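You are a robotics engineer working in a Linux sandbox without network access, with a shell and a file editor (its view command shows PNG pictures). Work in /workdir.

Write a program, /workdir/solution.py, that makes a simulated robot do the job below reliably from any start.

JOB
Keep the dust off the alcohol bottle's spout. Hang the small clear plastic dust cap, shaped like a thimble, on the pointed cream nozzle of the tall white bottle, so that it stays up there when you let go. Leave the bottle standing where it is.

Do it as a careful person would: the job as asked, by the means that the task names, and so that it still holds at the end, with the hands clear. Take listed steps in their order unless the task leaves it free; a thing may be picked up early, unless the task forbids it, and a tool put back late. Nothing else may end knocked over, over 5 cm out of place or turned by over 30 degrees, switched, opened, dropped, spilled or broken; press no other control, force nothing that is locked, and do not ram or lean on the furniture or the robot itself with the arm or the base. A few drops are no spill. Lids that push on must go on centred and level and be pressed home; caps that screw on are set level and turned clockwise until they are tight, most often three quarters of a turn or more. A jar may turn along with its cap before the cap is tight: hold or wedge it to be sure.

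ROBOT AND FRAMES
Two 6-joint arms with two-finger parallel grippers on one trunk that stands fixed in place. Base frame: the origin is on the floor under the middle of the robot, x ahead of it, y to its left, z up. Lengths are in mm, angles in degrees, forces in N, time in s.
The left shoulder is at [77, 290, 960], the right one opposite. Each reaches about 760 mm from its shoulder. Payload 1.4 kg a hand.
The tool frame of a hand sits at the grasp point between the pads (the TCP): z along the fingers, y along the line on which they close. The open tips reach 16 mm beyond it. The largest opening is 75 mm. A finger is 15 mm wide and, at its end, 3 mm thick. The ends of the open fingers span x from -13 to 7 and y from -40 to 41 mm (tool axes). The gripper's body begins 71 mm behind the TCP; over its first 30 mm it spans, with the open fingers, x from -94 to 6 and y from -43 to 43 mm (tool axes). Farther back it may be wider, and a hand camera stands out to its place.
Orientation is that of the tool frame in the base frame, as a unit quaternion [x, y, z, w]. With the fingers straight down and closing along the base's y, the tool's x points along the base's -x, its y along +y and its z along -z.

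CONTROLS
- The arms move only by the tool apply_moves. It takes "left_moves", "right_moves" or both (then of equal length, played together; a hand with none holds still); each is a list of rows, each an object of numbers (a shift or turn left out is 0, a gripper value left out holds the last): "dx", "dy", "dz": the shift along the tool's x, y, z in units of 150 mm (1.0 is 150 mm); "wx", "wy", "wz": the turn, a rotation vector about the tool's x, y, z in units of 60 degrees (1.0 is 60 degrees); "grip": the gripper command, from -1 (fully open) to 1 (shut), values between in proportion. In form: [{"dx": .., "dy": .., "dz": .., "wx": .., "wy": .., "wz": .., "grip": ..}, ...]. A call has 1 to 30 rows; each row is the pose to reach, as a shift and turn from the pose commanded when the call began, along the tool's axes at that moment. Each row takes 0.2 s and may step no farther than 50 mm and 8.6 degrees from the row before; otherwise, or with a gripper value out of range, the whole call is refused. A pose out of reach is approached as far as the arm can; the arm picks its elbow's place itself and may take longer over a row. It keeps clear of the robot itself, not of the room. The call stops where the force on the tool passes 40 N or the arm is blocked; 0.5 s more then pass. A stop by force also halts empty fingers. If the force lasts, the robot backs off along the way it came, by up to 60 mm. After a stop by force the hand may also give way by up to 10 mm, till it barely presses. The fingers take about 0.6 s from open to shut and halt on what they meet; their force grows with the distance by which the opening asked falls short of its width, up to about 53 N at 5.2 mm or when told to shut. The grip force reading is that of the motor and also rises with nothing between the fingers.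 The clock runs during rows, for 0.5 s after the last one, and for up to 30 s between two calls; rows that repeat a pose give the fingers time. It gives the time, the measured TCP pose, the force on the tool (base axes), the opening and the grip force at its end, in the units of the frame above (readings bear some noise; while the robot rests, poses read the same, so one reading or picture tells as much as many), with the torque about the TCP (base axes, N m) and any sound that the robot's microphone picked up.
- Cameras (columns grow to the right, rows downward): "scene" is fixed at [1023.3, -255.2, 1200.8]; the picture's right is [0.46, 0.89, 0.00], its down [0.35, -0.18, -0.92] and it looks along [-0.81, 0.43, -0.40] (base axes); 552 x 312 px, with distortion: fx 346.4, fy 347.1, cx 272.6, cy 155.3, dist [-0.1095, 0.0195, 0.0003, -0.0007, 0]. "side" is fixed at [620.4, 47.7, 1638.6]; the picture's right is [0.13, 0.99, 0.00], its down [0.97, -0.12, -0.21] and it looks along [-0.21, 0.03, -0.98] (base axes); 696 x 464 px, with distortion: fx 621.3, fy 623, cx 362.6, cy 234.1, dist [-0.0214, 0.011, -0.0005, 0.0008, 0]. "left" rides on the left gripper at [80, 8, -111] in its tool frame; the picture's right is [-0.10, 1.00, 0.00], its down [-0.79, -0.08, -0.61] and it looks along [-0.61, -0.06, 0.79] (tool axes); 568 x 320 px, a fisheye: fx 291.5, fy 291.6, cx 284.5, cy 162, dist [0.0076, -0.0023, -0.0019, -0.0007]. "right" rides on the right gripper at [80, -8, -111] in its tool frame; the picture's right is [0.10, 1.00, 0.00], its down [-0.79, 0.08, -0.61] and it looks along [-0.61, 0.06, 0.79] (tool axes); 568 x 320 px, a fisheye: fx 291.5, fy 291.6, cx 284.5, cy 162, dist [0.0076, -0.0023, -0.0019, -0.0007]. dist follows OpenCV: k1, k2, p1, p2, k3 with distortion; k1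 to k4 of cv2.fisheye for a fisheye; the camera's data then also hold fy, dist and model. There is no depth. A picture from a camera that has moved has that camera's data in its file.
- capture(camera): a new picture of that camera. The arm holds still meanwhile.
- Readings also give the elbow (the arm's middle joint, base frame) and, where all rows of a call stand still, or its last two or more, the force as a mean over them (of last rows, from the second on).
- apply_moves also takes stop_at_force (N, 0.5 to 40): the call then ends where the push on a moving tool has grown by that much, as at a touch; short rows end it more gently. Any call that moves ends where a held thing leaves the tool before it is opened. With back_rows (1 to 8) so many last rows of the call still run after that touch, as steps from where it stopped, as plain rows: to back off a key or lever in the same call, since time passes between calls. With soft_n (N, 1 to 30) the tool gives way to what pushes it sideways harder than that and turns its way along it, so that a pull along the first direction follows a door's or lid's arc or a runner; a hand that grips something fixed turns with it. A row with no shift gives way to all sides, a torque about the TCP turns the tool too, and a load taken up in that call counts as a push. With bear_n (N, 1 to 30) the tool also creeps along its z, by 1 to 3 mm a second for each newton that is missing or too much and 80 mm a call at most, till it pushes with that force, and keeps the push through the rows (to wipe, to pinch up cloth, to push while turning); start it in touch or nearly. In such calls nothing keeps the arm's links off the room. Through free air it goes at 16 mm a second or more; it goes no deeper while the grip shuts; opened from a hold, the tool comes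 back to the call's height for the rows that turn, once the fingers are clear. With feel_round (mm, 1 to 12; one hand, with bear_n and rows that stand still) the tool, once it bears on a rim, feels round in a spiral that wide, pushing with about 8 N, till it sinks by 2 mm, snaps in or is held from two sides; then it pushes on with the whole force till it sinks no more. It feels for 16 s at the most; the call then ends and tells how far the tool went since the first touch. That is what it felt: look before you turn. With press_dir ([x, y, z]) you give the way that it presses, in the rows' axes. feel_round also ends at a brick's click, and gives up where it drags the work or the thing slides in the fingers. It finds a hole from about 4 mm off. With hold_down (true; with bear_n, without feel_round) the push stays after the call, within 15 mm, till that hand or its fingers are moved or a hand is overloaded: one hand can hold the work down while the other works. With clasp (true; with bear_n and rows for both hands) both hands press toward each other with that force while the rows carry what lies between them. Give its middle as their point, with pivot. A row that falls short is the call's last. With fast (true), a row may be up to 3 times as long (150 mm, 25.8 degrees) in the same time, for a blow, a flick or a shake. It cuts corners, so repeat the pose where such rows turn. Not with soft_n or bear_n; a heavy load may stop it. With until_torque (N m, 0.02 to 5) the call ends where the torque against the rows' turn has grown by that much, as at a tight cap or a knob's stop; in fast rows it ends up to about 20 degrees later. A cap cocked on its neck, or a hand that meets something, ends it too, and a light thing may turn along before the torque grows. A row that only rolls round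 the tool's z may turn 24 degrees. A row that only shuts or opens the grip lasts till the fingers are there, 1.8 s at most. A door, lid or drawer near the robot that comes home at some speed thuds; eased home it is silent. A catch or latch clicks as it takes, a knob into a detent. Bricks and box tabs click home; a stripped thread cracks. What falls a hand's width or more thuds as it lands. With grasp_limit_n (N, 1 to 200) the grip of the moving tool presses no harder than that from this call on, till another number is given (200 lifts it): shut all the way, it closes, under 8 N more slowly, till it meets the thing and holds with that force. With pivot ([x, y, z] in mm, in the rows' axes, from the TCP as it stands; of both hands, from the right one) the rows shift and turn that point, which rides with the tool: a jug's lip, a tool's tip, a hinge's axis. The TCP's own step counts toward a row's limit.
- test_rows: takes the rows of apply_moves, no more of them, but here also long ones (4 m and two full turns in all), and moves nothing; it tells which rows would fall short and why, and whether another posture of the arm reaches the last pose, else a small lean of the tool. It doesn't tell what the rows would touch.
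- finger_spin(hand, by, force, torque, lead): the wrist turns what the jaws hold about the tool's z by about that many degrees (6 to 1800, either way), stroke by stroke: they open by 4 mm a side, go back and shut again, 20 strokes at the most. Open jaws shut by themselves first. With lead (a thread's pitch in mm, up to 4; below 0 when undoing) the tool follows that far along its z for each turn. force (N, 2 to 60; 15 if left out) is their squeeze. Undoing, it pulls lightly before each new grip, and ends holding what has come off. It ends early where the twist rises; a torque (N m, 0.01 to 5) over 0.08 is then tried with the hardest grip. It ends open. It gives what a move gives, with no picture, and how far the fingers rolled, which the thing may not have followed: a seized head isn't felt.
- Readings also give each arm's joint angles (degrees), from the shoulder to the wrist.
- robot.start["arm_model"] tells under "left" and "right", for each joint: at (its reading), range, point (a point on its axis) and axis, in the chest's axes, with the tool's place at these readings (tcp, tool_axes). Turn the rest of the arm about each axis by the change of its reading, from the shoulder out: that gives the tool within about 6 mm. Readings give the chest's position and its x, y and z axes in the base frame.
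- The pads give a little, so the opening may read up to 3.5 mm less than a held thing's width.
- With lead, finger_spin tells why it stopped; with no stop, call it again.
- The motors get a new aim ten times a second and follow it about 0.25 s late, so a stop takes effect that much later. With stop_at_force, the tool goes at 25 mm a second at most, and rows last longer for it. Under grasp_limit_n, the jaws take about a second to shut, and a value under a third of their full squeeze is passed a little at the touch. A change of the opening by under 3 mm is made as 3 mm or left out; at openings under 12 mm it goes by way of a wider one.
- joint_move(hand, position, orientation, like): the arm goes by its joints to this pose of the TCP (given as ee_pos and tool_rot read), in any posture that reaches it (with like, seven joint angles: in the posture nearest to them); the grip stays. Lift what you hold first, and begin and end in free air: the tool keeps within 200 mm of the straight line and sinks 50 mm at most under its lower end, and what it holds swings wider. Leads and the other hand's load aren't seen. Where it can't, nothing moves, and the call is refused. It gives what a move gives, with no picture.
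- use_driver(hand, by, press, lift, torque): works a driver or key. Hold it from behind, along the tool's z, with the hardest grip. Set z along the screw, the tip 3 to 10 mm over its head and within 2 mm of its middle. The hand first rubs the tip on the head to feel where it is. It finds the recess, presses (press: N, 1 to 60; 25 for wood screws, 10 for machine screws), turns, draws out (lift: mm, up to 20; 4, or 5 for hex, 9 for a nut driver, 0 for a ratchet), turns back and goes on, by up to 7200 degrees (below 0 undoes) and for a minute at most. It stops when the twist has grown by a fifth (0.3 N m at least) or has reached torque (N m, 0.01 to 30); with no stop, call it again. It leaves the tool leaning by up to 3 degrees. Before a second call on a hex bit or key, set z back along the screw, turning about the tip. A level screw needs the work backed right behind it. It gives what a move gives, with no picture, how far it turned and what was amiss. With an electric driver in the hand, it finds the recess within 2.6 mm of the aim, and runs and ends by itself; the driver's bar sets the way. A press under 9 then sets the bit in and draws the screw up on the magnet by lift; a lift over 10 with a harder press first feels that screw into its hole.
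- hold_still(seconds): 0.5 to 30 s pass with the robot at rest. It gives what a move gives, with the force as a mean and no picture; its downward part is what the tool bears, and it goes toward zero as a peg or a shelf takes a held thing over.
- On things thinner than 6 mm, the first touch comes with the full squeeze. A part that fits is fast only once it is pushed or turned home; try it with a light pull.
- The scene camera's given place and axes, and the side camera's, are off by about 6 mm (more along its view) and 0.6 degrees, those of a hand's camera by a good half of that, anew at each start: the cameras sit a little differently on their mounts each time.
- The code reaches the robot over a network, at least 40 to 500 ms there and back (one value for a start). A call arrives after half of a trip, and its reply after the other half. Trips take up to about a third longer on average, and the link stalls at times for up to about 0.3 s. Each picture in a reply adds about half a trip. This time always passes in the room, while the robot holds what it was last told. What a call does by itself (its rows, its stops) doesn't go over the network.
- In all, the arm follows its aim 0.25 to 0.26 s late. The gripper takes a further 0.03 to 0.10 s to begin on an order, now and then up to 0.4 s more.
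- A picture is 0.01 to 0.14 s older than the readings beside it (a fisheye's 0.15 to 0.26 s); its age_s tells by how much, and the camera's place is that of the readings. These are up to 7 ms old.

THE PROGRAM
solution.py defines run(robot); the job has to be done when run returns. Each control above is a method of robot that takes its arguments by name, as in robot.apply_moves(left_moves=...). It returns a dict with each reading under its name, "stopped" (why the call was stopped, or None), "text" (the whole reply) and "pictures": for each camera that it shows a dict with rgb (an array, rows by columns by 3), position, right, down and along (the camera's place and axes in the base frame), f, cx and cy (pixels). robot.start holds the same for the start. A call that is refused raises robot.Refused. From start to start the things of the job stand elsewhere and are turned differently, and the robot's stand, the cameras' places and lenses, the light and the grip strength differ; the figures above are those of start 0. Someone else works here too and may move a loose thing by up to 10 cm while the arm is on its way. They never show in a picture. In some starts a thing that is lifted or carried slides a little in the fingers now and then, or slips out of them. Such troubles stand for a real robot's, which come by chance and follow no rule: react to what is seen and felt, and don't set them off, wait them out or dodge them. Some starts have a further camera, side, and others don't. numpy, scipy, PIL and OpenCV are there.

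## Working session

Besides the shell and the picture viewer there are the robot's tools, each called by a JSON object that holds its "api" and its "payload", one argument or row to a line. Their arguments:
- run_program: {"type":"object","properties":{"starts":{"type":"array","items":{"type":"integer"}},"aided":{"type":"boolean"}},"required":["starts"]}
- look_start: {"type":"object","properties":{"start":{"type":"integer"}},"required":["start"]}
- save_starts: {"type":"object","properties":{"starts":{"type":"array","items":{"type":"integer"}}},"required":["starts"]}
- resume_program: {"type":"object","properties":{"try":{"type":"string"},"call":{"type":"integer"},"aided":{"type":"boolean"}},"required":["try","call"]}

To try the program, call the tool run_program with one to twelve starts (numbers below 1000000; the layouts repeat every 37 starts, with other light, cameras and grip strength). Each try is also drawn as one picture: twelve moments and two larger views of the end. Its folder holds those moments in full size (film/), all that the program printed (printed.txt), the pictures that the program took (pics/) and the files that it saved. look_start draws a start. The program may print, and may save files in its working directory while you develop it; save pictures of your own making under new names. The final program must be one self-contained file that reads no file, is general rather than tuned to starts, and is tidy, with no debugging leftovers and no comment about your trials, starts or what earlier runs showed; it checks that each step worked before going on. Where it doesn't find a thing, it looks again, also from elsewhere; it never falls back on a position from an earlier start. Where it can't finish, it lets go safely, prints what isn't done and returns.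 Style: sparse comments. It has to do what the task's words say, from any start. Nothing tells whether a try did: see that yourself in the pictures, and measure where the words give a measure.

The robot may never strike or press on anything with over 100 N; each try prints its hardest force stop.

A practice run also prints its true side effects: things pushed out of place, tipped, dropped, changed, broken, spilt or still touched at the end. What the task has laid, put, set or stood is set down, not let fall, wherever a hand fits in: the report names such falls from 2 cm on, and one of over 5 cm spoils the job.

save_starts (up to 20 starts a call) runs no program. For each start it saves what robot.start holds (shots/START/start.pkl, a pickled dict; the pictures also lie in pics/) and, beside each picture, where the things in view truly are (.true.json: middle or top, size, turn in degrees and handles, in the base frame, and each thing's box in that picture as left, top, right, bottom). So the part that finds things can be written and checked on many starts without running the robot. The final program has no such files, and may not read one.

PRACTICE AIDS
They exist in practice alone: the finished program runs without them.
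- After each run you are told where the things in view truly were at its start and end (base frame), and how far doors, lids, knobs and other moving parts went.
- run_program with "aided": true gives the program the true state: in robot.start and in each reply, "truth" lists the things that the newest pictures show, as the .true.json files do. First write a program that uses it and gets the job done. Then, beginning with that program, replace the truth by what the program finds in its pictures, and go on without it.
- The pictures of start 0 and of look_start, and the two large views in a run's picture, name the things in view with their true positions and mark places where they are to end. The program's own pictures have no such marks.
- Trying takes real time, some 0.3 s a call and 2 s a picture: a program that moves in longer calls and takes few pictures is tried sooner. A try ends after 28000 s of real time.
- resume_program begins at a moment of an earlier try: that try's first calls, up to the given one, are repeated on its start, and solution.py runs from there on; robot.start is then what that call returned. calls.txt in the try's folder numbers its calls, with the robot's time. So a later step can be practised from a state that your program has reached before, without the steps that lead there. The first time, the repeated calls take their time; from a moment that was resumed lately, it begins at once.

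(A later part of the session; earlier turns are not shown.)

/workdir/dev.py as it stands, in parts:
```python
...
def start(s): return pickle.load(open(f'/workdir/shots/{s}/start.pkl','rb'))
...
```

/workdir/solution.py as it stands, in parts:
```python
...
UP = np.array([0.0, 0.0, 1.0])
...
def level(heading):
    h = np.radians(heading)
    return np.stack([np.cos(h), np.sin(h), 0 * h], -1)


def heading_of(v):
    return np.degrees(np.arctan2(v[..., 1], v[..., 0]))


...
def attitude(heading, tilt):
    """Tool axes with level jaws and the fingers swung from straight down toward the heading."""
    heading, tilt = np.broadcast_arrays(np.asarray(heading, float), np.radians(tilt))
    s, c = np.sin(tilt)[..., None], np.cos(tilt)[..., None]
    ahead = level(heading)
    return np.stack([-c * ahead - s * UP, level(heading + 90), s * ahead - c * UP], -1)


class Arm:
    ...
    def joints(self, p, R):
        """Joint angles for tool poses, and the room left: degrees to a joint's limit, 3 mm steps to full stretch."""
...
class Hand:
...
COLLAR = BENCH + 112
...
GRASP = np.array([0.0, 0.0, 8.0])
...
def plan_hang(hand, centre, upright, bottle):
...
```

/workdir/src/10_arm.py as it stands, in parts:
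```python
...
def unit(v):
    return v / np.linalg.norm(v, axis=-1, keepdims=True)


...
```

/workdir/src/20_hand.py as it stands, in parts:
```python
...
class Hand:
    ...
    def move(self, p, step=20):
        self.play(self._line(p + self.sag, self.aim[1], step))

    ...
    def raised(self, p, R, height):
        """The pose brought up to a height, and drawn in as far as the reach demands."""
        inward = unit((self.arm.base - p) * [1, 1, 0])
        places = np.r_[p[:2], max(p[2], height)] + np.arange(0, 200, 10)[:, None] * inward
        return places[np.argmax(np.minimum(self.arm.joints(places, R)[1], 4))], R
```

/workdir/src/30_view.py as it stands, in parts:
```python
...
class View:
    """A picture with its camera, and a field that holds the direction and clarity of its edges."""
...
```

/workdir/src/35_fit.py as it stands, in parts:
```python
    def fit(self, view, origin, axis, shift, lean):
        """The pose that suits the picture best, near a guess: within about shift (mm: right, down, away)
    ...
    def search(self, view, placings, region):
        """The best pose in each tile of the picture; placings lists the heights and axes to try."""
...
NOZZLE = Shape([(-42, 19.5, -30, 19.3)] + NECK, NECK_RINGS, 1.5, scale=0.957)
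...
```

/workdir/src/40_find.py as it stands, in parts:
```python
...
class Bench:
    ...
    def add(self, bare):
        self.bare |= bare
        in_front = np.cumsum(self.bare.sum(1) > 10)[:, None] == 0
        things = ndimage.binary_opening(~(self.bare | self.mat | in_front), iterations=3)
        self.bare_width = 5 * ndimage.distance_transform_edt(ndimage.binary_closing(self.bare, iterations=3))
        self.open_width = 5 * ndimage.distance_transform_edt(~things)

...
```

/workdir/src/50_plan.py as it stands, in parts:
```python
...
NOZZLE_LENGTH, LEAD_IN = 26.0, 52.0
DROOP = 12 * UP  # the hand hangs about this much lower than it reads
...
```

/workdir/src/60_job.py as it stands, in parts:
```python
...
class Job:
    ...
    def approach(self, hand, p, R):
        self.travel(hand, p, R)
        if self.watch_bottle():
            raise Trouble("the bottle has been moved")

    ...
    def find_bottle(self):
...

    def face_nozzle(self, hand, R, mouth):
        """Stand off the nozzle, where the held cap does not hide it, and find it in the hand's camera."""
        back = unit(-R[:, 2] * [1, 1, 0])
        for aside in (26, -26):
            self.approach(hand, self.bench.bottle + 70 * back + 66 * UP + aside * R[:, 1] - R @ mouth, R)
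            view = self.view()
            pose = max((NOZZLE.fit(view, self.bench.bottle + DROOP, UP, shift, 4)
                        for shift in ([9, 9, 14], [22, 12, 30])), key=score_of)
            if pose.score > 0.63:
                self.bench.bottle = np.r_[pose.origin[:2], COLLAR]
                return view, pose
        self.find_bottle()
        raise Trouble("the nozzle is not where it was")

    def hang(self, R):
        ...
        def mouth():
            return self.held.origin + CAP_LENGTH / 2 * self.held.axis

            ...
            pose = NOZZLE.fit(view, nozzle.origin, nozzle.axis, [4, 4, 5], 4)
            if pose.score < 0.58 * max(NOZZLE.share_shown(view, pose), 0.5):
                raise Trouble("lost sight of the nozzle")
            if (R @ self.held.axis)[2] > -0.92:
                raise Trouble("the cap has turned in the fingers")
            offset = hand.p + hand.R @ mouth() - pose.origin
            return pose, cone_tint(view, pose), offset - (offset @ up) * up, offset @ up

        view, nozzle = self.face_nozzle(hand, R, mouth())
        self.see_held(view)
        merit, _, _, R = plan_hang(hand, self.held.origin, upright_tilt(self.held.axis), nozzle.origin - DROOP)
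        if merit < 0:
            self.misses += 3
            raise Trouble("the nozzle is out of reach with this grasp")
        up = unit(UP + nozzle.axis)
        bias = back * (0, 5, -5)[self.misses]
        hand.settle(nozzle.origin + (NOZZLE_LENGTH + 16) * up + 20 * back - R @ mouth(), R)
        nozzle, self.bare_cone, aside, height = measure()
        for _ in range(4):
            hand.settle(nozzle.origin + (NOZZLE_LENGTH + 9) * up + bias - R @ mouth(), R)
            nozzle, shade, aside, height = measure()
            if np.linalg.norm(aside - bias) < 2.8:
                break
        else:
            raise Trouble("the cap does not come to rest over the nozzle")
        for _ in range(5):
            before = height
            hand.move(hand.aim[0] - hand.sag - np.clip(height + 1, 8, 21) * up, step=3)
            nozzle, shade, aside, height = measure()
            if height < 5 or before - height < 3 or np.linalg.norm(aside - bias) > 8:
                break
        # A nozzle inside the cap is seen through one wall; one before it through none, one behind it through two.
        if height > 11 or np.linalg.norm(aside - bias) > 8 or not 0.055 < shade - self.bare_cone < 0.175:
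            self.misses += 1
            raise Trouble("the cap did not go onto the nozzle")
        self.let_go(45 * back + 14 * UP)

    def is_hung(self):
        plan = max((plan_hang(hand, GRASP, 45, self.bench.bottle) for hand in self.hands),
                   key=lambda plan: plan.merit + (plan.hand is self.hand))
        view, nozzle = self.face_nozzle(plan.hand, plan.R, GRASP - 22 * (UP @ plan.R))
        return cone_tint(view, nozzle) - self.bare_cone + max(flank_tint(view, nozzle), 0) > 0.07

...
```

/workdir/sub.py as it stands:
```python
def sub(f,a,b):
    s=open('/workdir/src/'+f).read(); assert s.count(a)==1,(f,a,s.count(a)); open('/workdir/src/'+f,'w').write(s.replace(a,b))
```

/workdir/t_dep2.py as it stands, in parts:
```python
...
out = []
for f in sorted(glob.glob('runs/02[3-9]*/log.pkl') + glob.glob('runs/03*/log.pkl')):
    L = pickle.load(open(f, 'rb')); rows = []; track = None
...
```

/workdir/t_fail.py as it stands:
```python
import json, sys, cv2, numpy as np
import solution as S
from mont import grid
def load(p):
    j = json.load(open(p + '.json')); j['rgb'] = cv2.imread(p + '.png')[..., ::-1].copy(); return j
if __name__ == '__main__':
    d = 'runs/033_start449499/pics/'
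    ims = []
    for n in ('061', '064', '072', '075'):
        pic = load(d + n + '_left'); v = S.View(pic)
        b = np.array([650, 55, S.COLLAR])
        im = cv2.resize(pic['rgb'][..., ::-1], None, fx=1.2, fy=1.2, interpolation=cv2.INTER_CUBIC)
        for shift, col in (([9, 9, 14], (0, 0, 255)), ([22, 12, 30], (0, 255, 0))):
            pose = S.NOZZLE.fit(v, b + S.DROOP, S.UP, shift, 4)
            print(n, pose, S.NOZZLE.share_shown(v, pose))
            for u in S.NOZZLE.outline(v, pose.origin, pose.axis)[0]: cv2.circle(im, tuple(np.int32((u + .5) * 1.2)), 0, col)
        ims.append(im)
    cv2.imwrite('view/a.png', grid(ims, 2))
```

```bash
cd /workdir && cat > t_stand.py <<'EOF'
import pickle, numpy as np, solution as S
from solution import *
class Rb: start = pickle.load(open('shots/0/start.pkl', 'rb'))
hands = [Hand(Rb, s) for s in ('right', 'left')]
looks = [(45, 70, 26), (41, 95, -26), (38, 110, 40)]
bad = [0] * 3; n = 0; old = 0; worst = [[] for _ in looks]
for x in range(380, 760, 15):
    for y in range(-120, 260, 20):
        b = np.array([x, y, COLLAR])
        for hand in hands:
            for up in (45, 54):
                pl = plan_hang(hand, GRASP, up, b)
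                if pl.merit <= 0: continue
                n += 1; h = heading_of(pl.R[:, 2]); mouth = GRASP - 17 * (UP @ attitude(0, up))
                R = pl.R; old += hand.arm.joints(b - 70 * level(h) + 66 * UP + 26 * R[:, 1] - R @ mouth, R)[1] < 0
                for k, (t, d, a) in enumerate(looks):
                    R = attitude(h, t); room = hand.arm.joints(b - d * level(h) + 66 * UP + a * R[:, 1] - R @ mouth, R)[1]
                    if room < 0: bad[k] += 1; worst[k].append((x, y, hand.side, round(float(room)), round(float(pl.merit), 2)))
print(n, old, bad)
for w in worst: print(w[:6], w[-6:])
D = pickle.load(open('dep.pkl', 'rb'))
T = np.array([R[(R[:, 0] > 34) & (R[:, 0] < 47)][0, 1:3] for f, R in D if ((R[:, 0] > 34) & (R[:, 0] < 47)).any() and R[0, 8] > 90])
print(len(T), 'true', T[:, 0].mean(), T[:, 0].std(), 'believed', T[:, 1].mean(), T[:, 1].std(), 'err', (T[:, 0] - T[:, 1]).std())
EOF
export OMP_NUM_THREADS=1; python3 t_stand.py
```

```text
1564 0 [28, 15, 19]
[(530, 240, 'right', -2, 0.01), (545, 220, 'right', -1, 0.03), (575, 200, 'right', -3, 0.0), (590, 180, 'right', -2, 0.02), (605, 160, 'right', -2, 0.02), (620, 140, 'right', -1, 0.03)] [(740, 80, 'left', -2, 0.02), (740, 100, 'left', 0, 0.04), (755, -120, 'right', -3, 0.0), (755, 120, 'left', -3, 0.0), (755, 140, 'left', -2, 0.02), (755, 160, 'left', 0, 0.04)]
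[(530, 240, 'right', -1, 0.01), (575, 200, 'right', -1, 0.0), (590, 180, 'right', -1, 0.02), (665, -80, 'left', 0, 0.02), (665, 80, 'right', 0, 0.02), (680, -60, 'left', -1, 0.01)] [(725, -40, 'right', 0, 0.02), (725, 40, 'left', 0, 0.02), (740, -80, 'right', 0, 0.02), (740, 80, 'left', 0, 0.02), (755, -120, 'right', -1, 0.0), (755, 120, 'left', -1, 0.0)]
[(530, 240, 'right', -1, 0.01), (575, 200, 'right', -2, 0.0), (590, 180, 'right', -1, 0.02), (605, 160, 'right', 0, 0.02), (650, -100, 'left', 0, 0.02), (650, 100, 'right', 0, 0.02)] [(725, 40, 'left', 0, 0.02), (740, -80, 'right', -1, 0.02), (740, 80, 'left', -1, 0.02), (755, -120, 'right', -2, 0.0), (755, 120, 'left', -2, 0.0), (755, 140, 'left', 0, 0.02)]
41 true 1.4475202907915257 2.3689918366485316 believed 0.7067445447334066 1.9304526036848733 err 1.4573042530836686
```

```bash
cd /workdir && cp -r src src_v3 && python3 - <<'EOF'
from sub import sub
sub('60_job.py', '''    def face_nozzle(self, hand, R, mouth):
        """Stand off the nozzle, where the held cap does not hide it, and find it in the hand's camera."""
        back = unit(-R[:, 2] * [1, 1, 0])
        for aside in (26, -26):
            self.approach(hand, self.bench.bottle + 70 * back + 66 * UP + aside * R[:, 1] - R @ mouth, R)
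            view = self.view()
            pose = max((NOZZLE.fit(view, self.bench.bottle + DROOP, UP, shift, 4)
                        for shift in ([9, 9, 14], [22, 12, 30])), key=score_of)
            if pose.score > 0.63:
                self.bench.bottle = np.r_[pose.origin[:2], COLLAR]
                return view, pose
        self.find_bottle()
''', '''    def face_nozzle(self, hand, heading, mouth):
        """Stand off the nozzle, where the held cap does not hide it, and find it in the hand's camera.
        A faint match counts once a look from elsewhere agrees with it."""
        faint = []
        for tilt, distance, aside in ((44, 72, 26), (41, 90, -26), (38, 105, 45)):
            R = attitude(heading, tilt)
            place = self.bench.bottle - distance * level(heading) + 66 * UP + aside * R[:, 1] - R @ mouth
            self.approach(hand, *hand.raised(place, R, 0))
            view = self.view()
            pose = max((NOZZLE.fit(view, self.bench.bottle + DROOP, UP, shift, 4)
                        for shift in ([9, 9, 14], [22, 12, 30])), key=score_of)
            if pose.score > 0.45:
                if pose.score > 0.63 or any(np.linalg.norm(pose.origin - other) < 10 for other in faint):
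                    self.bench.bottle = np.r_[pose.origin[:2], COLLAR]
                    return view, pose
                faint.append(pose.origin)
        self.find_bottle()
''')
sub('60_job.py', "view, nozzle = self.face_nozzle(hand, R, mouth())", "view, nozzle = self.face_nozzle(hand, heading_of(R[:, 2]), mouth())")
sub('60_job.py', "view, nozzle = self.face_nozzle(plan.hand, plan.R, GRASP - 22 * (UP @ plan.R))", "view, nozzle = self.face_nozzle(plan.hand, heading_of(plan.R[:, 2]), GRASP - 22 * (UP @ plan.R))")
sub('60_job.py', "bias = back * (0, 5, -5)[self.misses]", "bias = back * (1.4, 6, -4)[self.misses]")
sub('60_job.py', """            before = height
            hand.move(hand.aim[0] - hand.sag - np.clip(height + 1, 8, 21) * up, step=3)
""", """            before = height
            centring = 0.7 * (bias - aside) * (height > NOZZLE_LENGTH - 5)
            hand.move(hand.aim[0] - hand.sag + centring - np.clip(height + 1, 8, 21) * up, step=3)
""")
EOF
./build.sh src/90_dev.py; cat > t_agree.py <<'EOF'
import glob, itertools, numpy as np, solution as S
from t_fail import load
rng = np.random.default_rng(1); d = 'runs/033_start449499/pics/'
V = [S.View(load(d + n + '_left')) for n in ('061', '064', '072', '075')]
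hit = n = 0
for k in range(60):
    g = np.array([650, 55, 862.]) + S.level(rng.uniform(0, 360)) * rng.uniform(50, 100) + S.UP * rng.uniform(15, 45)
    P = [max((S.NOZZLE.fit(v, g, S.UP, sh, 4) for sh in ([9, 9, 14], [22, 12, 30])), key=S.score_of) for v in V[:2]]
    true = np.linalg.norm(P[0].origin - [643, 66, 855]) < 12
    if not true:
        n += 1; hit += min(p.score for p in P) > 0.45 and np.linalg.norm(P[0].origin - P[1].origin) < 10
print('false agreements', hit, 'of', n)
EOF
export OMP_NUM_THREADS=1; python3 t_agree.py
```

```text
1160 solution.py
false agreements 0 of 54
```

```bash
cd /workdir && python3 - <<'EOF'
import numpy as np, glob, re
used = {int(re.search(r'start(\d+)', d).group(1)) for d in glob.glob('runs/*_start*')} | {int(d.split('/')[1]) for d in glob.glob('shots/[0-9]*')}
print(449499 % 37, 133514 % 37, 608646 % 37, 621316 % 37, 877017 % 37)
rng = np.random.default_rng(2412)
def fresh(layout):
    while True:
        n = int(rng.integers(100, 27000)) * 37 + layout
        if n not in used: used.add(n); return n
print('dev', [fresh(l) for l in (449499 % 37, 449499 % 37, 133514 % 37, 133514 % 37, 608646 % 37, 621316 % 37)] + [fresh(int(l)) for l in rng.integers(0, 37, 4)])
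allp = [fresh(int(l)) for l in rng.permutation(37)]
print(allp[:12]); print(allp[12:24]); print(allp[24:36]); print(allp[36:])
EOF
```

```text
23 18 33 12 6
dev [910408, 84975, 376974, 142172, 501050, 335898, 466116, 103581, 616737, 67113]
[492534, 736626, 32074, 513600, 826712, 594023, 890261, 773927, 104895, 30573, 471573, 422297]
[931250, 485878, 238558, 600183, 414013, 194035, 830298, 185392, 492147, 832792, 397554, 524726]
[190229, 329905, 623496, 488269, 846575, 352575, 711289, 375475, 734103, 743654, 683192, 150632]
[492965]
```

{"api": "run_program", "payload": {
  "starts": [449499,133514,910408,84975,376974,142172,501050,335898,466116,103581],
  "aided": true
}}

```text
start 449499: the program ran to its end; ended at 138 s after 63 calls; force stops 0; side effects: none; picture: runs/035_start449499/film.png
truly, at the start (base frame, mm): clear dust cap middle [587.0, -120.0, 761.0], turned -90.0 degrees; alcohol bottle cap middle [650.0, 55.0, 868.0], turned 14.0 degrees; stencil case middle [512.0, 150.0, 754.0], turned -90.0 degrees; grey screwdriver middle [529.0, 243.0, 761.0], turned 125.0 degrees; flux syringe cap middle [529.0, 210.0, 762.0], turned 118.0 degrees; plastic pry pick middle [545.0, 150.0, 753.0], turned -90.0 degrees; earpiece speaker middle [554.0, 198.0, 754.0], turned -89.0 degrees; flux syringe middle [562.0, 228.0, 762.0], turned 118.0 degrees; toothbrush middle [525.0, 317.0, 758.0], turned 129.0 degrees; used wick piece middle [551.0, 286.0, 753.0], turned -90.0 degrees
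truly, at the end (base frame, mm): clear dust cap middle [650.0, 55.0, 879.0], turned -164.0 degrees; alcohol bottle cap middle [650.0, 55.0, 868.0], turned 14.0 degrees; soldering iron middle [471.0, 505.0, 764.0], turned 180.0 degrees; toothbrush middle [525.0, 317.0, 758.0], turned 129.0 degrees; grey screwdriver middle [529.0, 243.0, 761.0], turned 125.0 degrees; used wick piece middle [551.0, 286.0, 753.0], turned -90.0 degrees; board holder middle [560.0, 473.0, 769.0], turned -64.0 degrees; flux syringe cap middle [529.0, 210.0, 762.0], turned 118.0 degrees; soldering iron cord middle [491.0, 395.0, 687.0]; flux syringe middle [562.0, 228.0, 762.0], turned 118.0 degrees; crumpled tissue middle [600.0, 340.0, 760.0]; stencil case middle [512.0, 150.0, 754.0], turned -90.0 degrees; earpiece speaker middle [554.0, 198.0, 754.0], turned -89.0 degrees; steel spatula middle [608.0, 307.0, 755.0], turned 128.0 degrees; plastic pry pick middle [545.0, 150.0, 753.0], turned -90.0 degrees; charging board middle [627.0, 264.0, 754.0], turned -90.0 degrees
truly, parts that move: ring light thumbscrew turns from 0 (shut) to 360 (open) degrees: -0 at the start, -0 to -0 on the way, -0 at the end; zoom knob turns from 0 (shut) to 270 (open) degrees: 0 at the start, 0 to 0 on the way, 0 at the end; microscope head slides from -20 (shut) to 20 (open) mm: -0 at the start, -0 to -0 on the way, -0 at the end; plate temperature dial turns from 0 (shut) to 270 (open) degrees: 0 at the start, 0 to 0 on the way, 0 at the end; preheating plate switch turns from 0 (shut) to 44 (open) degrees: -0 at the start, -0 to -0 on the way, -0 at the end; tweezers arm turns from 0 (shut) to 3 (open) degrees: -0 at the start, -0 to -0 on the way, -0 at the end
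The cap hangs on the nozzle.

start 133514: the program ran to its end; ended at 138 s after 61 calls; force stops 0; side effects: none; picture: runs/035_start133514/film.png
truly, at the start (base frame, mm): clear dust cap middle [537.0, -70.0, 761.0], turned -90.0 degrees; alcohol bottle cap middle [542.0, 109.0, 868.0], turned 53.0 degrees; stencil case middle [462.0, 200.0, 754.0], turned -90.0 degrees; grey screwdriver middle [479.0, 293.0, 761.0], turned 125.0 degrees; flux syringe cap middle [479.0, 260.0, 762.0], turned 118.0 degrees; plastic pry pick middle [495.0, 200.0, 753.0], turned -90.0 degrees; alcohol bottle middle [542.0, 109.0, 806.0], turned 53.0 degrees; earpiece speaker middle [504.0, 248.0, 754.0], turned -89.0 degrees; flux syringe middle [512.0, 278.0, 762.0], turned 118.0 degrees; used wick piece middle [501.0, 336.0, 753.0], turned -90.0 degrees; toothbrush middle [475.0, 367.0, 758.0], turned 129.0 degrees; phone battery middle [567.0, 220.0, 760.0], turned -91.0 degrees; opened phone middle [579.0, 218.0, 757.0], turned -91.0 degrees; flex cable middle [583.0, 289.0, 755.0], turned -90.0 degrees; charging board middle [577.0, 314.0, 754.0], turned -90.0 degrees; steel spatula middle [558.0, 357.0, 755.0], turned 128.0 degrees
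truly, at the end (base frame, mm): clear dust cap middle [542.0, 109.0, 879.0], turned -163.0 degrees; alcohol bottle cap middle [542.0, 109.0, 868.0], turned 54.0 degrees; grey screwdriver middle [479.0, 293.0, 761.0], turned 125.0 degrees; toothbrush middle [475.0, 367.0, 758.0], turned 129.0 degrees; flux syringe cap middle [479.0, 260.0, 762.0], turned 118.0 degrees; used wick piece middle [501.0, 336.0, 753.0], turned -90.0 degrees; flux syringe middle [512.0, 278.0, 762.0], turned 118.0 degrees; stencil case middle [462.0, 200.0, 754.0], turned -90.0 degrees; earpiece speaker middle [504.0, 248.0, 754.0], turned -89.0 degrees; crumpled tissue middle [550.0, 390.0, 760.0]; steel spatula middle [558.0, 357.0, 755.0], turned 128.0 degrees; plastic pry pick middle [495.0, 200.0, 753.0], turned -90.0 degrees; soldering iron cord middle [441.0, 445.0, 687.0]; charging board middle [577.0, 314.0, 754.0], turned -90.0 degrees; green film scrap middle [587.0, 344.0, 753.0], turned -90.0 degrees; flex cable middle [583.0, 289.0, 755.0], turned -90.0 degrees
truly, parts that move: ring light thumbscrew turns from 0 (shut) to 360 (open) degrees: -0 at the start, -0 to -0 on the way, -0 at the end; zoom knob turns from 0 (shut) to 270 (open) degrees: 0 at the start, 0 to 0 on the way, 0 at the end; plate temperature dial turns from 0 (shut) to 270 (open) degrees: 0 at the start, 0 to 0 on the way, 0 at the end; preheating plate switch turns from 0 (shut) to 44 (open) degrees: -0 at the start, -0 to -0 on the way, -0 at the end; tweezers arm turns from 0 (shut) to 3 (open) degrees: -0 at the start, -0 to -0 on the way, -0 at the end
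The cap hangs on the nozzle.

start 910408: the program ran to its end; ended at 156 s after 62 calls; force stops 0; side effects: none; picture: runs/035_start910408/film.png
truly, at the start (base frame, mm): clear dust cap middle [587.0, -120.0, 761.0], turned -90.0 degrees; alcohol bottle cap middle [650.0, 55.0, 868.0], turned 14.0 degrees; stencil case middle [512.0, 150.0, 754.0], turned -90.0 degrees; grey screwdriver middle [529.0, 243.0, 761.0], turned 125.0 degrees; flux syringe cap middle [529.0, 210.0, 762.0], turned 118.0 degrees; plastic pry pick middle [545.0, 150.0, 753.0], turned -90.0 degrees; earpiece speaker middle [554.0, 198.0, 754.0], turned -89.0 degrees; flux syringe middle [562.0, 228.0, 762.0], turned 118.0 degrees; toothbrush middle [525.0, 317.0, 758.0], turned 129.0 degrees; used wick piece middle [551.0, 286.0, 753.0], turned -90.0 degrees
truly, at the end (base frame, mm): clear dust cap middle [650.0, 55.0, 879.0], turned -158.0 degrees; alcohol bottle cap middle [650.0, 55.0, 868.0], turned 14.0 degrees; soldering iron middle [471.0, 505.0, 764.0], turned 180.0 degrees; zoom knob middle [522.0, 627.0, 997.0], turned to 0.0 degrees (shut 0.0, open 270.0); toothbrush middle [525.0, 317.0, 758.0], turned 129.0 degrees; grey screwdriver middle [529.0, 243.0, 761.0], turned 125.0 degrees; phone main board middle [545.0, 462.0, 773.0], turned -64.0 degrees; used wick piece middle [551.0, 286.0, 753.0], turned -90.0 degrees; board holder middle [560.0, 473.0, 769.0], turned -64.0 degrees; microscope head middle [562.0, 650.0, 1048.0], slid to -0.0 (shut -20.0, open 20.0); flux syringe cap middle [529.0, 210.0, 762.0], turned 118.0 degrees; solder wick spool middle [511.0, 555.0, 764.0], turned -90.0 degrees; holder jaw middle [572.0, 479.0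, 771.0], slid to -0.1 (shut -3.0, open 8.0); soldering iron cord middle [491.0, 395.0, 687.0]; flux syringe middle [562.0, 228.0, 762.0], turned 118.0 degrees; crumpled tissue middle [600.0, 340.0, 760.0]
truly, parts that move: ring light thumbscrew turns from 0 (shut) to 360 (open) degrees: -0 at the start, -0 to -0 on the way, -0 at the end; zoom knob turns from 0 (shut) to 270 (open) degrees: 0 at the start, 0 to 0 on the way, 0 at the end; microscope head slides from -20 (shut) to 20 (open) mm: -0 at the start, -0 to -0 on the way, -0 at the end; holder jaw slides from -3 (shut) to 8 (open) mm: -0.1 at the start, -0.1 to -0.1 on the way, -0.1 at the end; plate temperature dial turns from 0 (shut) to 270 (open) degrees: 0 at the start, 0 to 0 on the way, 0 at the end; preheating plate switch turns from 0 (shut) to 44 (open) degrees: -0 at the start, -0 to -0 on the way, -0 at the end; tweezers arm turns from 0 (shut) to 3 (open) degrees: -0 at the start, -0 to -0 on the way, -0 at the end
The cap hangs on the nozzle.

start 84975: the program ran to its end; ended at 141 s after 66 calls; force stops 0; side effects: none; picture: runs/035_start84975/film.png
truly, at the start (base frame, mm): clear dust cap middle [587.0, -120.0, 761.0], turned -90.0 degrees; alcohol bottle cap middle [650.0, 55.0, 868.0], turned 14.0 degrees; stencil case middle [512.0, 150.0, 754.0], turned -90.0 degrees; grey screwdriver middle [529.0, 243.0, 761.0], turned 125.0 degrees; flux syringe cap middle [529.0, 210.0, 762.0], turned 118.0 degrees; plastic pry pick middle [545.0, 150.0, 753.0], turned -90.0 degrees; earpiece speaker middle [554.0, 198.0, 754.0], turned -89.0 degrees; flux syringe middle [562.0, 228.0, 762.0], turned 118.0 degrees; toothbrush middle [525.0, 317.0, 758.0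], turned 129.0 degrees; used wick piece middle [551.0, 286.0, 753.0], turned -90.0 degrees; alcohol bottle middle [650.0, 55.0, 806.0], turned 14.0 degrees; phone battery middle [617.0, 170.0, 760.0], turned -91.0 degrees
truly, at the end (base frame, mm): clear dust cap middle [650.0, 55.0, 879.0], turned -166.0 degrees; alcohol bottle cap middle [650.0, 55.0, 868.0], turned 14.0 degrees; soldering iron middle [471.0, 505.0, 764.0], turned 180.0 degrees; toothbrush middle [525.0, 317.0, 758.0], turned 129.0 degrees; grey screwdriver middle [529.0, 243.0, 761.0], turned 125.0 degrees; phone main board middle [545.0, 462.0, 773.0], turned -64.0 degrees; used wick piece middle [551.0, 286.0, 753.0], turned -90.0 degrees; board holder middle [560.0, 473.0, 769.0], turned -64.0 degrees; flux syringe cap middle [529.0, 210.0, 762.0], turned 118.0 degrees; soldering iron cord middle [491.0, 395.0, 687.0]; flux syringe middle [562.0, 228.0, 762.0], turned 118.0 degrees; crumpled tissue middle [600.0, 340.0, 760.0]; stencil case middle [512.0, 150.0, 754.0], turned -90.0 degrees; earpiece speaker middle [554.0, 198.0, 754.0], turned -89.0 degrees; steel spatula middle [608.0, 307.0, 755.0], turned 128.0 degrees; plastic pry pick middle [545.0, 150.0, 753.0], turned -90.0 degrees
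truly, parts that move: ring light thumbscrew turns from 0 (shut) to 360 (open) degrees: -0 at the start, -0 to -0 on the way, -0 at the end; zoom knob turns from 0 (shut) to 270 (open) degrees: 0 at the start, 0 to 0 on the way, 0 at the end; microscope head slides from -20 (shut) to 20 (open) mm: -0 at the start, -0 to -0 on the way, -0 at the end; plate temperature dial turns from 0 (shut) to 270 (open) degrees: 0 at the start, 0 to 0 on the way, 0 at the end; preheating plate switch turns from 0 (shut) to 44 (open) degrees: -0 at the start, -0 to -0 on the way, -0 at the end; tweezers arm turns from 0 (shut) to 3 (open) degrees: -0 at the start, -0 to -0 on the way, -0 at the end
The cap hangs on the nozzle.

start 376974: the program ran to its end; ended at 134 s after 62 calls; force stops 0; side effects: none; picture: runs/035_start376974/film.png
truly, at the start (base frame, mm): clear dust cap middle [537.0, -70.0, 761.0], turned -90.0 degrees; alcohol bottle cap middle [542.0, 109.0, 868.0], turned 53.0 degrees; stencil case middle [462.0, 200.0, 754.0], turned -90.0 degrees; alcohol bottle middle [542.0, 109.0, 806.0], turned 53.0 degrees; plastic pry pick middle [495.0, 200.0, 753.0], turned -90.0 degrees; grey screwdriver middle [479.0, 293.0, 761.0], turned 125.0 degrees; flux syringe cap middle [479.0, 260.0, 762.0], turned 118.0 degrees; earpiece speaker middle [504.0, 248.0, 754.0], turned -89.0 degrees; flux syringe middle [512.0, 278.0, 762.0], turned 118.0 degrees; phone battery middle [567.0, 220.0, 760.0], turned -91.0 degrees; used wick piece middle [501.0, 336.0, 753.0], turned -90.0 degrees; toothbrush middle [475.0, 367.0, 758.0], turned 129.0 degrees; opened phone middle [579.0, 218.0, 757.0], turned -91.0 degrees; steel dipping dish middle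 [655.0, -60.0, 764.0], turned -90.0 degrees; flex cable middle [583.0, 289.0, 755.0], turned -90.0 degrees
truly, at the end (base frame, mm): clear dust cap middle [543.0, 108.0, 879.0], turned -167.0 degrees; alcohol bottle cap middle [542.0, 109.0, 868.0], turned 54.0 degrees; toothbrush middle [475.0, 367.0, 758.0], turned 129.0 degrees; grey screwdriver middle [479.0, 293.0, 761.0], turned 125.0 degrees; flux syringe cap middle [479.0, 260.0, 762.0], turned 118.0 degrees; used wick piece middle [501.0, 336.0, 753.0], turned -90.0 degrees; soldering iron middle [421.0, 555.0, 764.0], turned 180.0 degrees; flux syringe middle [512.0, 278.0, 762.0], turned 118.0 degrees; stencil case middle [462.0, 200.0, 754.0], turned -90.0 degrees; phone main board middle [495.0, 512.0, 773.0], turned -64.0 degrees; earpiece speaker middle [504.0, 248.0, 754.0], turned -89.0 degrees; zoom knob middle [472.0, 677.0, 997.0], turned to 0.0 degrees (shut 0.0, open 270.0); crumpled tissue middle [550.0, 390.0, 760.0]; board holder middle [510.0, 523.0, 769.0], turned -64.0 degrees; steel spatula middle [558.0, 357.0, 755.0], turned 128.0 degrees; plastic pry pick middle [495.0, 200.0, 753.0], turned -90.0 degrees
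truly, parts that move: ring light thumbscrew turns from 0 (shut) to 360 (open) degrees: -0 at the start, -0 to -0 on the way, -0 at the end; zoom knob turns from 0 (shut) to 270 (open) degrees: 0 at the start, 0 to 0 on the way, 0 at the end; plate temperature dial turns from 0 (shut) to 270 (open) degrees: 0 at the start, 0 to 0 on the way, 0 at the end; preheating plate switch turns from 0 (shut) to 44 (open) degrees: -0 at the start, -0 to -0 on the way, -0 at the end; tweezers arm turns from 0 (shut) to 3 (open) degrees: -0 at the start, -0 to -0 on the way, -0 at the end
The cap hangs on the nozzle.

start 142172: the program ran to its end; ended at 132 s after 61 calls; force stops 0; side effects: none; picture: runs/035_start142172/film.png
truly, at the start (base frame, mm): clear dust cap middle [537.0, -70.0, 761.0], turned -90.0 degrees; alcohol bottle cap middle [542.0, 109.0, 868.0], turned 53.0 degrees; stencil case middle [462.0, 200.0, 754.0], turned -90.0 degrees; grey screwdriver middle [478.0, 293.0, 761.0], turned 125.0 degrees; flux syringe cap middle [479.0, 260.0, 762.0], turned 118.0 degrees; plastic pry pick middle [495.0, 200.0, 753.0], turned -90.0 degrees; alcohol bottle middle [542.0, 109.0, 806.0], turned 53.0 degrees; earpiece speaker middle [504.0, 248.0, 754.0], turned -89.0 degrees; flux syringe middle [512.0, 278.0, 762.0], turned 118.0 degrees; toothbrush middle [475.0, 367.0, 758.0], turned 129.0 degrees; phone battery middle [567.0, 220.0, 760.0], turned -91.0 degrees; opened phone middle [579.0, 218.0, 757.0], turned -91.0 degrees; flex cable middle [583.0, 289.0, 755.0], turned -90.0 degrees; steel spatula middle [558.0, 357.0, 755.0], turned 128.0 degrees; charging board middle [577.0, 314.0, 754.0], turned -90.0 degrees; crumpled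 tissue middle [550.0, 390.0, 760.0]
truly, at the end (base frame, mm): clear dust cap middle [542.0, 109.0, 879.0], turned -159.0 degrees; alcohol bottle cap middle [542.0, 109.0, 868.0], turned 53.0 degrees; toothbrush middle [475.0, 367.0, 758.0], turned 129.0 degrees; grey screwdriver middle [478.0, 293.0, 761.0], turned 125.0 degrees; flux syringe cap middle [479.0, 260.0, 762.0], turned 118.0 degrees; used wick piece middle [501.0, 336.0, 753.0], turned -90.0 degrees; soldering iron middle [421.0, 555.0, 764.0], turned 180.0 degrees; flux syringe middle [512.0, 278.0, 762.0], turned 118.0 degrees; stencil case middle [462.0, 200.0, 754.0], turned -90.0 degrees; phone main board middle [495.0, 512.0, 773.0], turned -64.0 degrees; earpiece speaker middle [504.0, 248.0, 754.0], turned -89.0 degrees; zoom knob middle [472.0, 677.0, 997.0], turned to 0.0 degrees (shut 0.0, open 270.0); crumpled tissue middle [550.0, 390.0, 760.0]; board holder middle [510.0, 523.0, 769.0], turned -64.0 degrees; steel spatula middle [558.0, 357.0, 755.0], turned 128.0 degrees; plastic pry pick middle [495.0, 200.0, 753.0], turned -90.0 degrees
truly, parts that move: ring light thumbscrew turns from 0 (shut) to 360 (open) degrees: -0 at the start, -0 to -0 on the way, -0 at the end; zoom knob turns from 0 (shut) to 270 (open) degrees: 0 at the start, 0 to 0 on the way, 0 at the end; plate temperature dial turns from 0 (shut) to 270 (open) degrees: 0 at the start, 0 to 0 on the way, 0 at the end; preheating plate switch turns from 0 (shut) to 44 (open) degrees: -0 at the start, -0 to -0 on the way, -0 at the end; tweezers arm turns from 0 (shut) to 3 (open) degrees: -0 at the start, -0 to -0 on the way, -0 at the end
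The cap hangs on the nozzle.

start 501050: the program ran to its end; ended at 148 s after 61 calls; force stops 0; side effects: none; picture: runs/035_start501050/film.png
truly, at the start (base frame, mm): clear dust cap middle [587.0, -70.0, 761.0], turned -90.0 degrees; alcohol bottle cap middle [650.0, 124.0, 868.0], turned -64.0 degrees; stencil case middle [512.0, 200.0, 754.0], turned -90.0 degrees; grey screwdriver middle [529.0, 293.0, 761.0], turned 125.0 degrees; plastic pry pick middle [545.0, 200.0, 753.0], turned -90.0 degrees; flux syringe cap middle [529.0, 260.0, 762.0], turned 118.0 degrees; earpiece speaker middle [554.0, 248.0, 754.0], turned -89.0 degrees; flux syringe middle [562.0, 278.0, 762.0], turned 118.0 degrees; alcohol bottle middle [650.0, 124.0, 806.0], turned -64.0 degrees; toothbrush middle [525.0, 367.0, 758.0], turned 129.0 degrees
truly, at the end (base frame, mm): clear dust cap middle [650.0, 123.0, 879.0], turned -173.0 degrees; alcohol bottle cap middle [650.0, 124.0, 868.0], turned -64.0 degrees; grey screwdriver middle [529.0, 293.0, 761.0], turned 125.0 degrees; toothbrush middle [525.0, 367.0, 758.0], turned 129.0 degrees; soldering iron middle [471.0, 555.0, 764.0], turned 180.0 degrees; flux syringe cap middle [529.0, 260.0, 762.0], turned 118.0 degrees; used wick piece middle [551.0, 336.0, 753.0], turned -90.0 degrees; stencil case middle [512.0, 200.0, 754.0], turned -90.0 degrees; flux syringe middle [562.0, 278.0, 762.0], turned 118.0 degrees; phone main board middle [545.0, 512.0, 773.0], turned -64.0 degrees; zoom knob middle [522.0, 677.0, 997.0], turned to 0.0 degrees (shut 0.0, open 270.0); earpiece speaker middle [554.0, 248.0, 754.0], turned -89.0 degrees; board holder middle [560.0, 523.0, 769.0], turned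 -64.0 degrees; soldering iron cord middle [491.0, 445.0, 687.0]; plastic pry pick middle [545.0, 200.0, 753.0], turned -90.0 degrees; crumpled tissue middle [600.0, 390.0, 760.0]
truly, parts that move: ring light thumbscrew turns from 0 (shut) to 360 (open) degrees: -0 at the start, -0 to -0 on the way, -0 at the end; zoom knob turns from 0 (shut) to 270 (open) degrees: 0 at the start, 0 to 0 on the way, 0 at the end; plate temperature dial turns from 0 (shut) to 270 (open) degrees: 0 at the start, 0 to 0 on the way, 0 at the end; preheating plate switch turns from 0 (shut) to 44 (open) degrees: -0 at the start, -0 to -0 on the way, -0 at the end; tweezers arm turns from 0 (shut) to 3 (open) degrees: -0 at the start, -0 to -0 on the way, -0 at the end
The cap hangs on the nozzle.

start 335898: the program ran to its end; ended at 160 s after 67 calls; force stops 0; side effects: none; picture: runs/035_start335898/film.png
truly, at the start (base frame, mm): clear dust cap middle [587.0, -20.0, 761.0], turned -90.0 degrees; alcohol bottle cap middle [619.0, 141.0, 868.0], turned 148.0 degrees; stencil case middle [512.0, 250.0, 754.0], turned -90.0 degrees; plastic pry pick middle [545.0, 250.0, 753.0], turned -90.0 degrees; grey screwdriver middle [528.0, 343.0, 761.0], turned 125.0 degrees; flux syringe cap middle [529.0, 310.0, 762.0], turned 118.0 degrees; alcohol bottle middle [619.0, 141.0, 806.0], turned 148.0 degrees; earpiece speaker middle [554.0, 298.0, 754.0], turned -89.0 degrees; flux syringe middle [562.0, 328.0, 762.0], turned 118.0 degrees; phone battery middle [617.0, 270.0, 760.0], turned -91.0 degrees; toothbrush middle [525.0, 417.0, 758.0], turned 129.0 degrees; opened phone middle [629.0, 268.0, 757.0], turned -91.0 degrees
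truly, at the end (base frame, mm): clear dust cap middle [619.0, 141.0, 879.0], turned -166.0 degrees; alcohol bottle cap middle [619.0, 141.0, 868.0], turned 148.0 degrees; grey screwdriver middle [528.0, 343.0, 761.0], turned 125.0 degrees; toothbrush middle [525.0, 417.0, 758.0], turned 129.0 degrees; flux syringe cap middle [529.0, 310.0, 762.0], turned 118.0 degrees; stencil case middle [512.0, 250.0, 754.0], turned -90.0 degrees; used wick piece middle [551.0, 386.0, 753.0], turned -90.0 degrees; flux syringe middle [562.0, 328.0, 762.0], turned 118.0 degrees; earpiece speaker middle [554.0, 298.0, 754.0], turned -89.0 degrees; plastic pry pick middle [545.0, 250.0, 753.0], turned -90.0 degrees; soldering iron middle [471.0, 605.0, 764.0], turned 180.0 degrees; crumpled tissue middle [600.0, 440.0, 760.0]; steel spatula middle [608.0, 407.0, 755.0], turned 128.0 degrees; phone main board middle [545.0, 562.0, 773.0], turned -64.0 degrees; soldering iron cord middle [491.0, 495.0, 687.0]; board holder middle [560.0, 573.0, 769.0], turned -64.0 degrees
truly, parts that move: ring light thumbscrew turns from 0 (shut) to 360 (open) degrees: -0 at the start, -0 to -0 on the way, -0 at the end; plate temperature dial turns from 0 (shut) to 270 (open) degrees: 0 at the start, 0 to 0 on the way, 0 at the end; preheating plate switch turns from 0 (shut) to 44 (open) degrees: -0 at the start, -0 to -0 on the way, -0 at the end; tweezers arm turns from 0 (shut) to 3 (open) degrees: -0 at the start, -0 to -0 on the way, -0 at the end
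The cap hangs on the nozzle.

start 466116: the program ran to its end; ended at 140 s after 63 calls; force stops 0; side effects: none; picture: runs/035_start466116/film.png
truly, at the start (base frame, mm): clear dust cap middle [587.0, -20.0, 761.0], turned -90.0 degrees; alcohol bottle cap middle [619.0, 167.0, 868.0], turned 106.0 degrees; stencil case middle [512.0, 250.0, 754.0], turned -90.0 degrees; grey screwdriver middle [529.0, 343.0, 761.0], turned 125.0 degrees; flux syringe cap middle [529.0, 310.0, 762.0], turned 118.0 degrees; plastic pry pick middle [545.0, 250.0, 753.0], turned -90.0 degrees; earpiece speaker middle [554.0, 298.0, 754.0], turned -89.0 degrees; alcohol bottle middle [619.0, 167.0, 806.0], turned 106.0 degrees; flux syringe middle [562.0, 328.0, 762.0], turned 118.0 degrees; toothbrush middle [525.0, 417.0, 758.0], turned 129.0 degrees; used wick piece middle [551.0, 386.0, 753.0], turned -90.0 degrees; phone battery middle [617.0, 270.0, 760.0], turned -91.0 degrees; opened phone middle [629.0, 268.0, 757.0], turned -91.0 degrees
truly, at the end (base frame, mm): clear dust cap middle [619.0, 166.0, 879.0], turned -169.0 degrees; alcohol bottle cap middle [619.0, 167.0, 868.0], turned 106.0 degrees; grey screwdriver middle [529.0, 343.0, 761.0], turned 125.0 degrees; toothbrush middle [525.0, 417.0, 758.0], turned 129.0 degrees; flux syringe cap middle [529.0, 310.0, 762.0], turned 118.0 degrees; stencil case middle [512.0, 250.0, 754.0], turned -90.0 degrees; used wick piece middle [551.0, 386.0, 753.0], turned -90.0 degrees; flux syringe middle [562.0, 328.0, 762.0], turned 118.0 degrees; earpiece speaker middle [554.0, 298.0, 754.0], turned -89.0 degrees; plastic pry pick middle [545.0, 250.0, 753.0], turned -90.0 degrees; soldering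 iron middle [471.0, 605.0, 764.0], turned 180.0 degrees; crumpled tissue middle [600.0, 440.0, 760.0]; phone main board middle [545.0, 562.0, 773.0], turned -64.0 degrees; steel spatula middle [608.0, 407.0, 755.0], turned 128.0 degrees; soldering iron cord middle [491.0, 495.0, 687.0]; board holder middle [560.0, 573.0, 769.0], turned -64.0 degrees
truly, parts that move: plate temperature dial turns from 0 (shut) to 270 (open) degrees: 0 at the start, 0 to 0 on the way, 0 at the end; preheating plate switch turns from 0 (shut) to 44 (open) degrees: -0 at the start, -0 to -0 on the way, -0 at the end; tweezers arm turns from 0 (shut) to 3 (open) degrees: -0 at the start, -0 to -0 on the way, -0 at the end
The cap hangs on the nozzle.

start 103581: the program ran to its end; ended at 141 s after 63 calls; force stops 0; side effects: none; picture: runs/035_start103581/film.png
truly, at the start (base frame, mm): clear dust cap middle [537.0, -70.0, 761.0], turned -90.0 degrees; alcohol bottle cap middle [542.0, 109.0, 868.0], turned 53.0 degrees; stencil case middle [462.0, 200.0, 754.0], turned -90.0 degrees; alcohol bottle middle [542.0, 109.0, 806.0], turned 53.0 degrees; grey screwdriver middle [478.0, 293.0, 761.0], turned 125.0 degrees; flux syringe cap middle [479.0, 260.0, 762.0], turned 118.0 degrees; plastic pry pick middle [495.0, 200.0, 753.0], turned -90.0 degrees; earpiece speaker middle [504.0, 248.0, 754.0], turned -89.0 degrees; flux syringe middle [512.0, 278.0, 762.0], turned 118.0 degrees; phone battery middle [567.0, 220.0, 760.0], turned -91.0 degrees; toothbrush middle [475.0, 367.0, 758.0], turned 129.0 degrees; opened phone middle [579.0, 218.0, 757.0], turned -91.0 degrees; flex cable middle [583.0, 289.0, 755.0], turned -90.0 degrees; charging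 board middle [577.0, 314.0, 754.0], turned -90.0 degrees; steel spatula middle [558.0, 357.0, 755.0], turned 128.0 degrees; crumpled tissue middle [550.0, 390.0, 760.0]
truly, at the end (base frame, mm): clear dust cap middle [542.0, 109.0, 879.0], turned -162.0 degrees; alcohol bottle cap middle [542.0, 109.0, 868.0], turned 54.0 degrees; grey screwdriver middle [478.0, 293.0, 761.0], turned 125.0 degrees; toothbrush middle [475.0, 367.0, 758.0], turned 129.0 degrees; flux syringe cap middle [479.0, 260.0, 762.0], turned 118.0 degrees; used wick piece middle [501.0, 336.0, 753.0], turned -90.0 degrees; soldering iron middle [421.0, 555.0, 764.0], turned 180.0 degrees; flux syringe middle [512.0, 278.0, 762.0], turned 118.0 degrees; stencil case middle [462.0, 200.0, 754.0], turned -90.0 degrees; phone main board middle [495.0, 512.0, 773.0], turned -64.0 degrees; earpiece speaker middle [504.0, 248.0, 754.0], turned -89.0 degrees; crumpled tissue middle [550.0, 390.0, 760.0]; board holder middle [510.0, 523.0, 769.0], turned -64.0 degrees; steel spatula middle [558.0, 357.0, 755.0], turned 128.0 degrees; plastic pry pick middle [495.0, 200.0, 753.0], turned -90.0 degrees; soldering iron cord middle [441.0, 445.0, 687.0]
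truly, parts that move: ring light thumbscrew turns from 0 (shut) to 360 (open) degrees: -0 at the start, -0 to -0 on the way, -0 at the end; holder jaw slides from -3 (shut) to 8 (open) mm: -0.1 at the start, -0.1 to -0.1 on the way, -0.1 at the end; plate temperature dial turns from 0 (shut) to 270 (open) degrees: 0 at the start, 0 to 0 on the way, 0 at the end; preheating plate switch turns from 0 (shut) to 44 (open) degrees: -0 at the start, -0 to -0 on the way, -0 at the end; tweezers arm turns from 0 (shut) to 3 (open) degrees: -0 at the start, -0 to -0 on the way, -0 at the end
The cap hangs on the nozzle.
```

```bash
cd /workdir && sed -i "s#glob.glob('runs/02\[3-9\]\*/log.pkl') + glob.glob('runs/03\*/log.pkl')#glob.glob('runs/035*/log.pkl')#" t_dep2.py && export OMP_NUM_THREADS=1 && python3 t_dep2.py | sed 's/free.*tilt/tilt/' | cut -c1-130; for d in runs/035*; do echo $d $(grep "face_nozzle =" $d/trace.txt | sed 's/.* \([0-9.]*\))$/\1/') '|' $(grep "see_nozzle" $d/trace.txt | sed 's/.* \([0-9.]*\)) tint \([-0-9.]*\) flank \([-0-9.]*\)/\1:\2/') $(grep "see_nozzle" $d/trace.txt | tail -1 | sed 's/.*flank/flank/'); done
```

```text
035_start103581 h [54. 41. 20.] true [2.7 4.  1.3] believed [-0.4  0.8  1.7] tilt 177.0 d 146 [159. 155. 157. 164. 156.]
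035_start133514 h [55. 41. 19.] true [4.  5.3 2.2] believed [ 0.5  0.8 -0. ] tilt 175.0 d 145 [163. 158. 158. 159. 158.]
035_start142172 h [55. 42. 22.] true [2.2 3.1 1.3] believed [0.4 2.  1.9] tilt 176.0 d 145 [132. 157. 156. 155. 145.]
035_start335898 h [54. 46. 24. 17.] true [-3.2  0.9  0.   0.9] believed [-2.6  0.3  1.5  2.2] tilt 179.0 d 145 [148. 151. 151. 150
035_start376974 h [54. 42. 20.] true [4.4 5.3 2.7] believed [ 1.3  1.7 -0.2] tilt 175.0 d 144 [154. 147. 151. 147. 142.]
035_start449499 h [50. 41. 21.] true [-4.  -4.  -2.6] believed [-1.7 -2.6 -1.2] tilt 178.0 d 146 [147. 147. 147. 143. 144.]
035_start466116 h [55. 45. 26. 18.] true [-1.4  0.6  1.8  1.5] believed [-1.2 -1.2  0.4  0.4] tilt 172.0 d 145 [156. 155. 157. 157
035_start501050 h [54. 40. 24. 18.] true [ 0.7  0.7 -0.2  1.3] believed [ 1.1 -0.1 -0.1  0.6] tilt 174.0 d 144 [146. 146. 147. 146
035_start84975/ h [53. 41. 21.] true [-4.9 -3.6 -1.7] believed [-3.2 -3.7 -1.7] tilt 176.0 d 144 [151. 149. 149. 150. 146.]
035_start910408 h [53. 44. 23. 18.] true [-4.9 -4.9 -2.7 -1.8] believed [-3.7 -3.  -3.1 -1.3] tilt 178.0 d 145 [151. 151. 151. 152
runs/035_start103581 0.86 0.77 | 0.91:-0.043 0.84:-0.036 0.81:-0.041 0.88:0.066 0.77:0.027 flank 0.143
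runs/035_start133514 0.80 0.80 | 0.84:-0.038 0.82:-0.046 0.77:-0.043 0.79:0.058 0.80:0.046 flank 0.139
runs/035_start142172 0.80 0.79 | 0.88:-0.029 0.86:-0.024 0.82:-0.031 0.85:0.058 0.79:0.059 flank 0.138
runs/035_start335898 0.88 0.73 | 0.93:-0.054 0.91:-0.065 0.90:-0.062 0.86:0.048 0.89:0.055 0.73:0.006 flank 0.136
runs/035_start376974 0.74 0.76 | 0.82:-0.043 0.76:-0.038 0.76:-0.032 0.82:0.068 0.76:0.046 flank 0.147
runs/035_start449499 0.64 0.64 | 0.74:-0.041 0.70:-0.050 0.78:-0.041 0.85:0.033 0.64:0.024 flank 0.122
runs/035_start466116 0.85 0.73 | 0.89:-0.021 0.83:-0.043 0.84:-0.043 0.77:0.061 0.85:0.071 0.73:0.063 flank 0.127
runs/035_start501050 0.80 0.78 | 0.83:-0.034 0.85:-0.012 0.87:-0.036 0.92:0.033 0.89:0.062 0.78:0.035 flank 0.132
runs/035_start84975 0.72 0.72 | 0.78:-0.033 0.77:-0.046 0.78:-0.052 0.87:0.049 0.72:0.019 flank 0.135
runs/035_start910408 0.69 0.67 | 0.79:-0.041 0.78:-0.032 0.83:-0.060 0.90:0.046 0.91:0.062 0.67:0.021 flank 0.117
```

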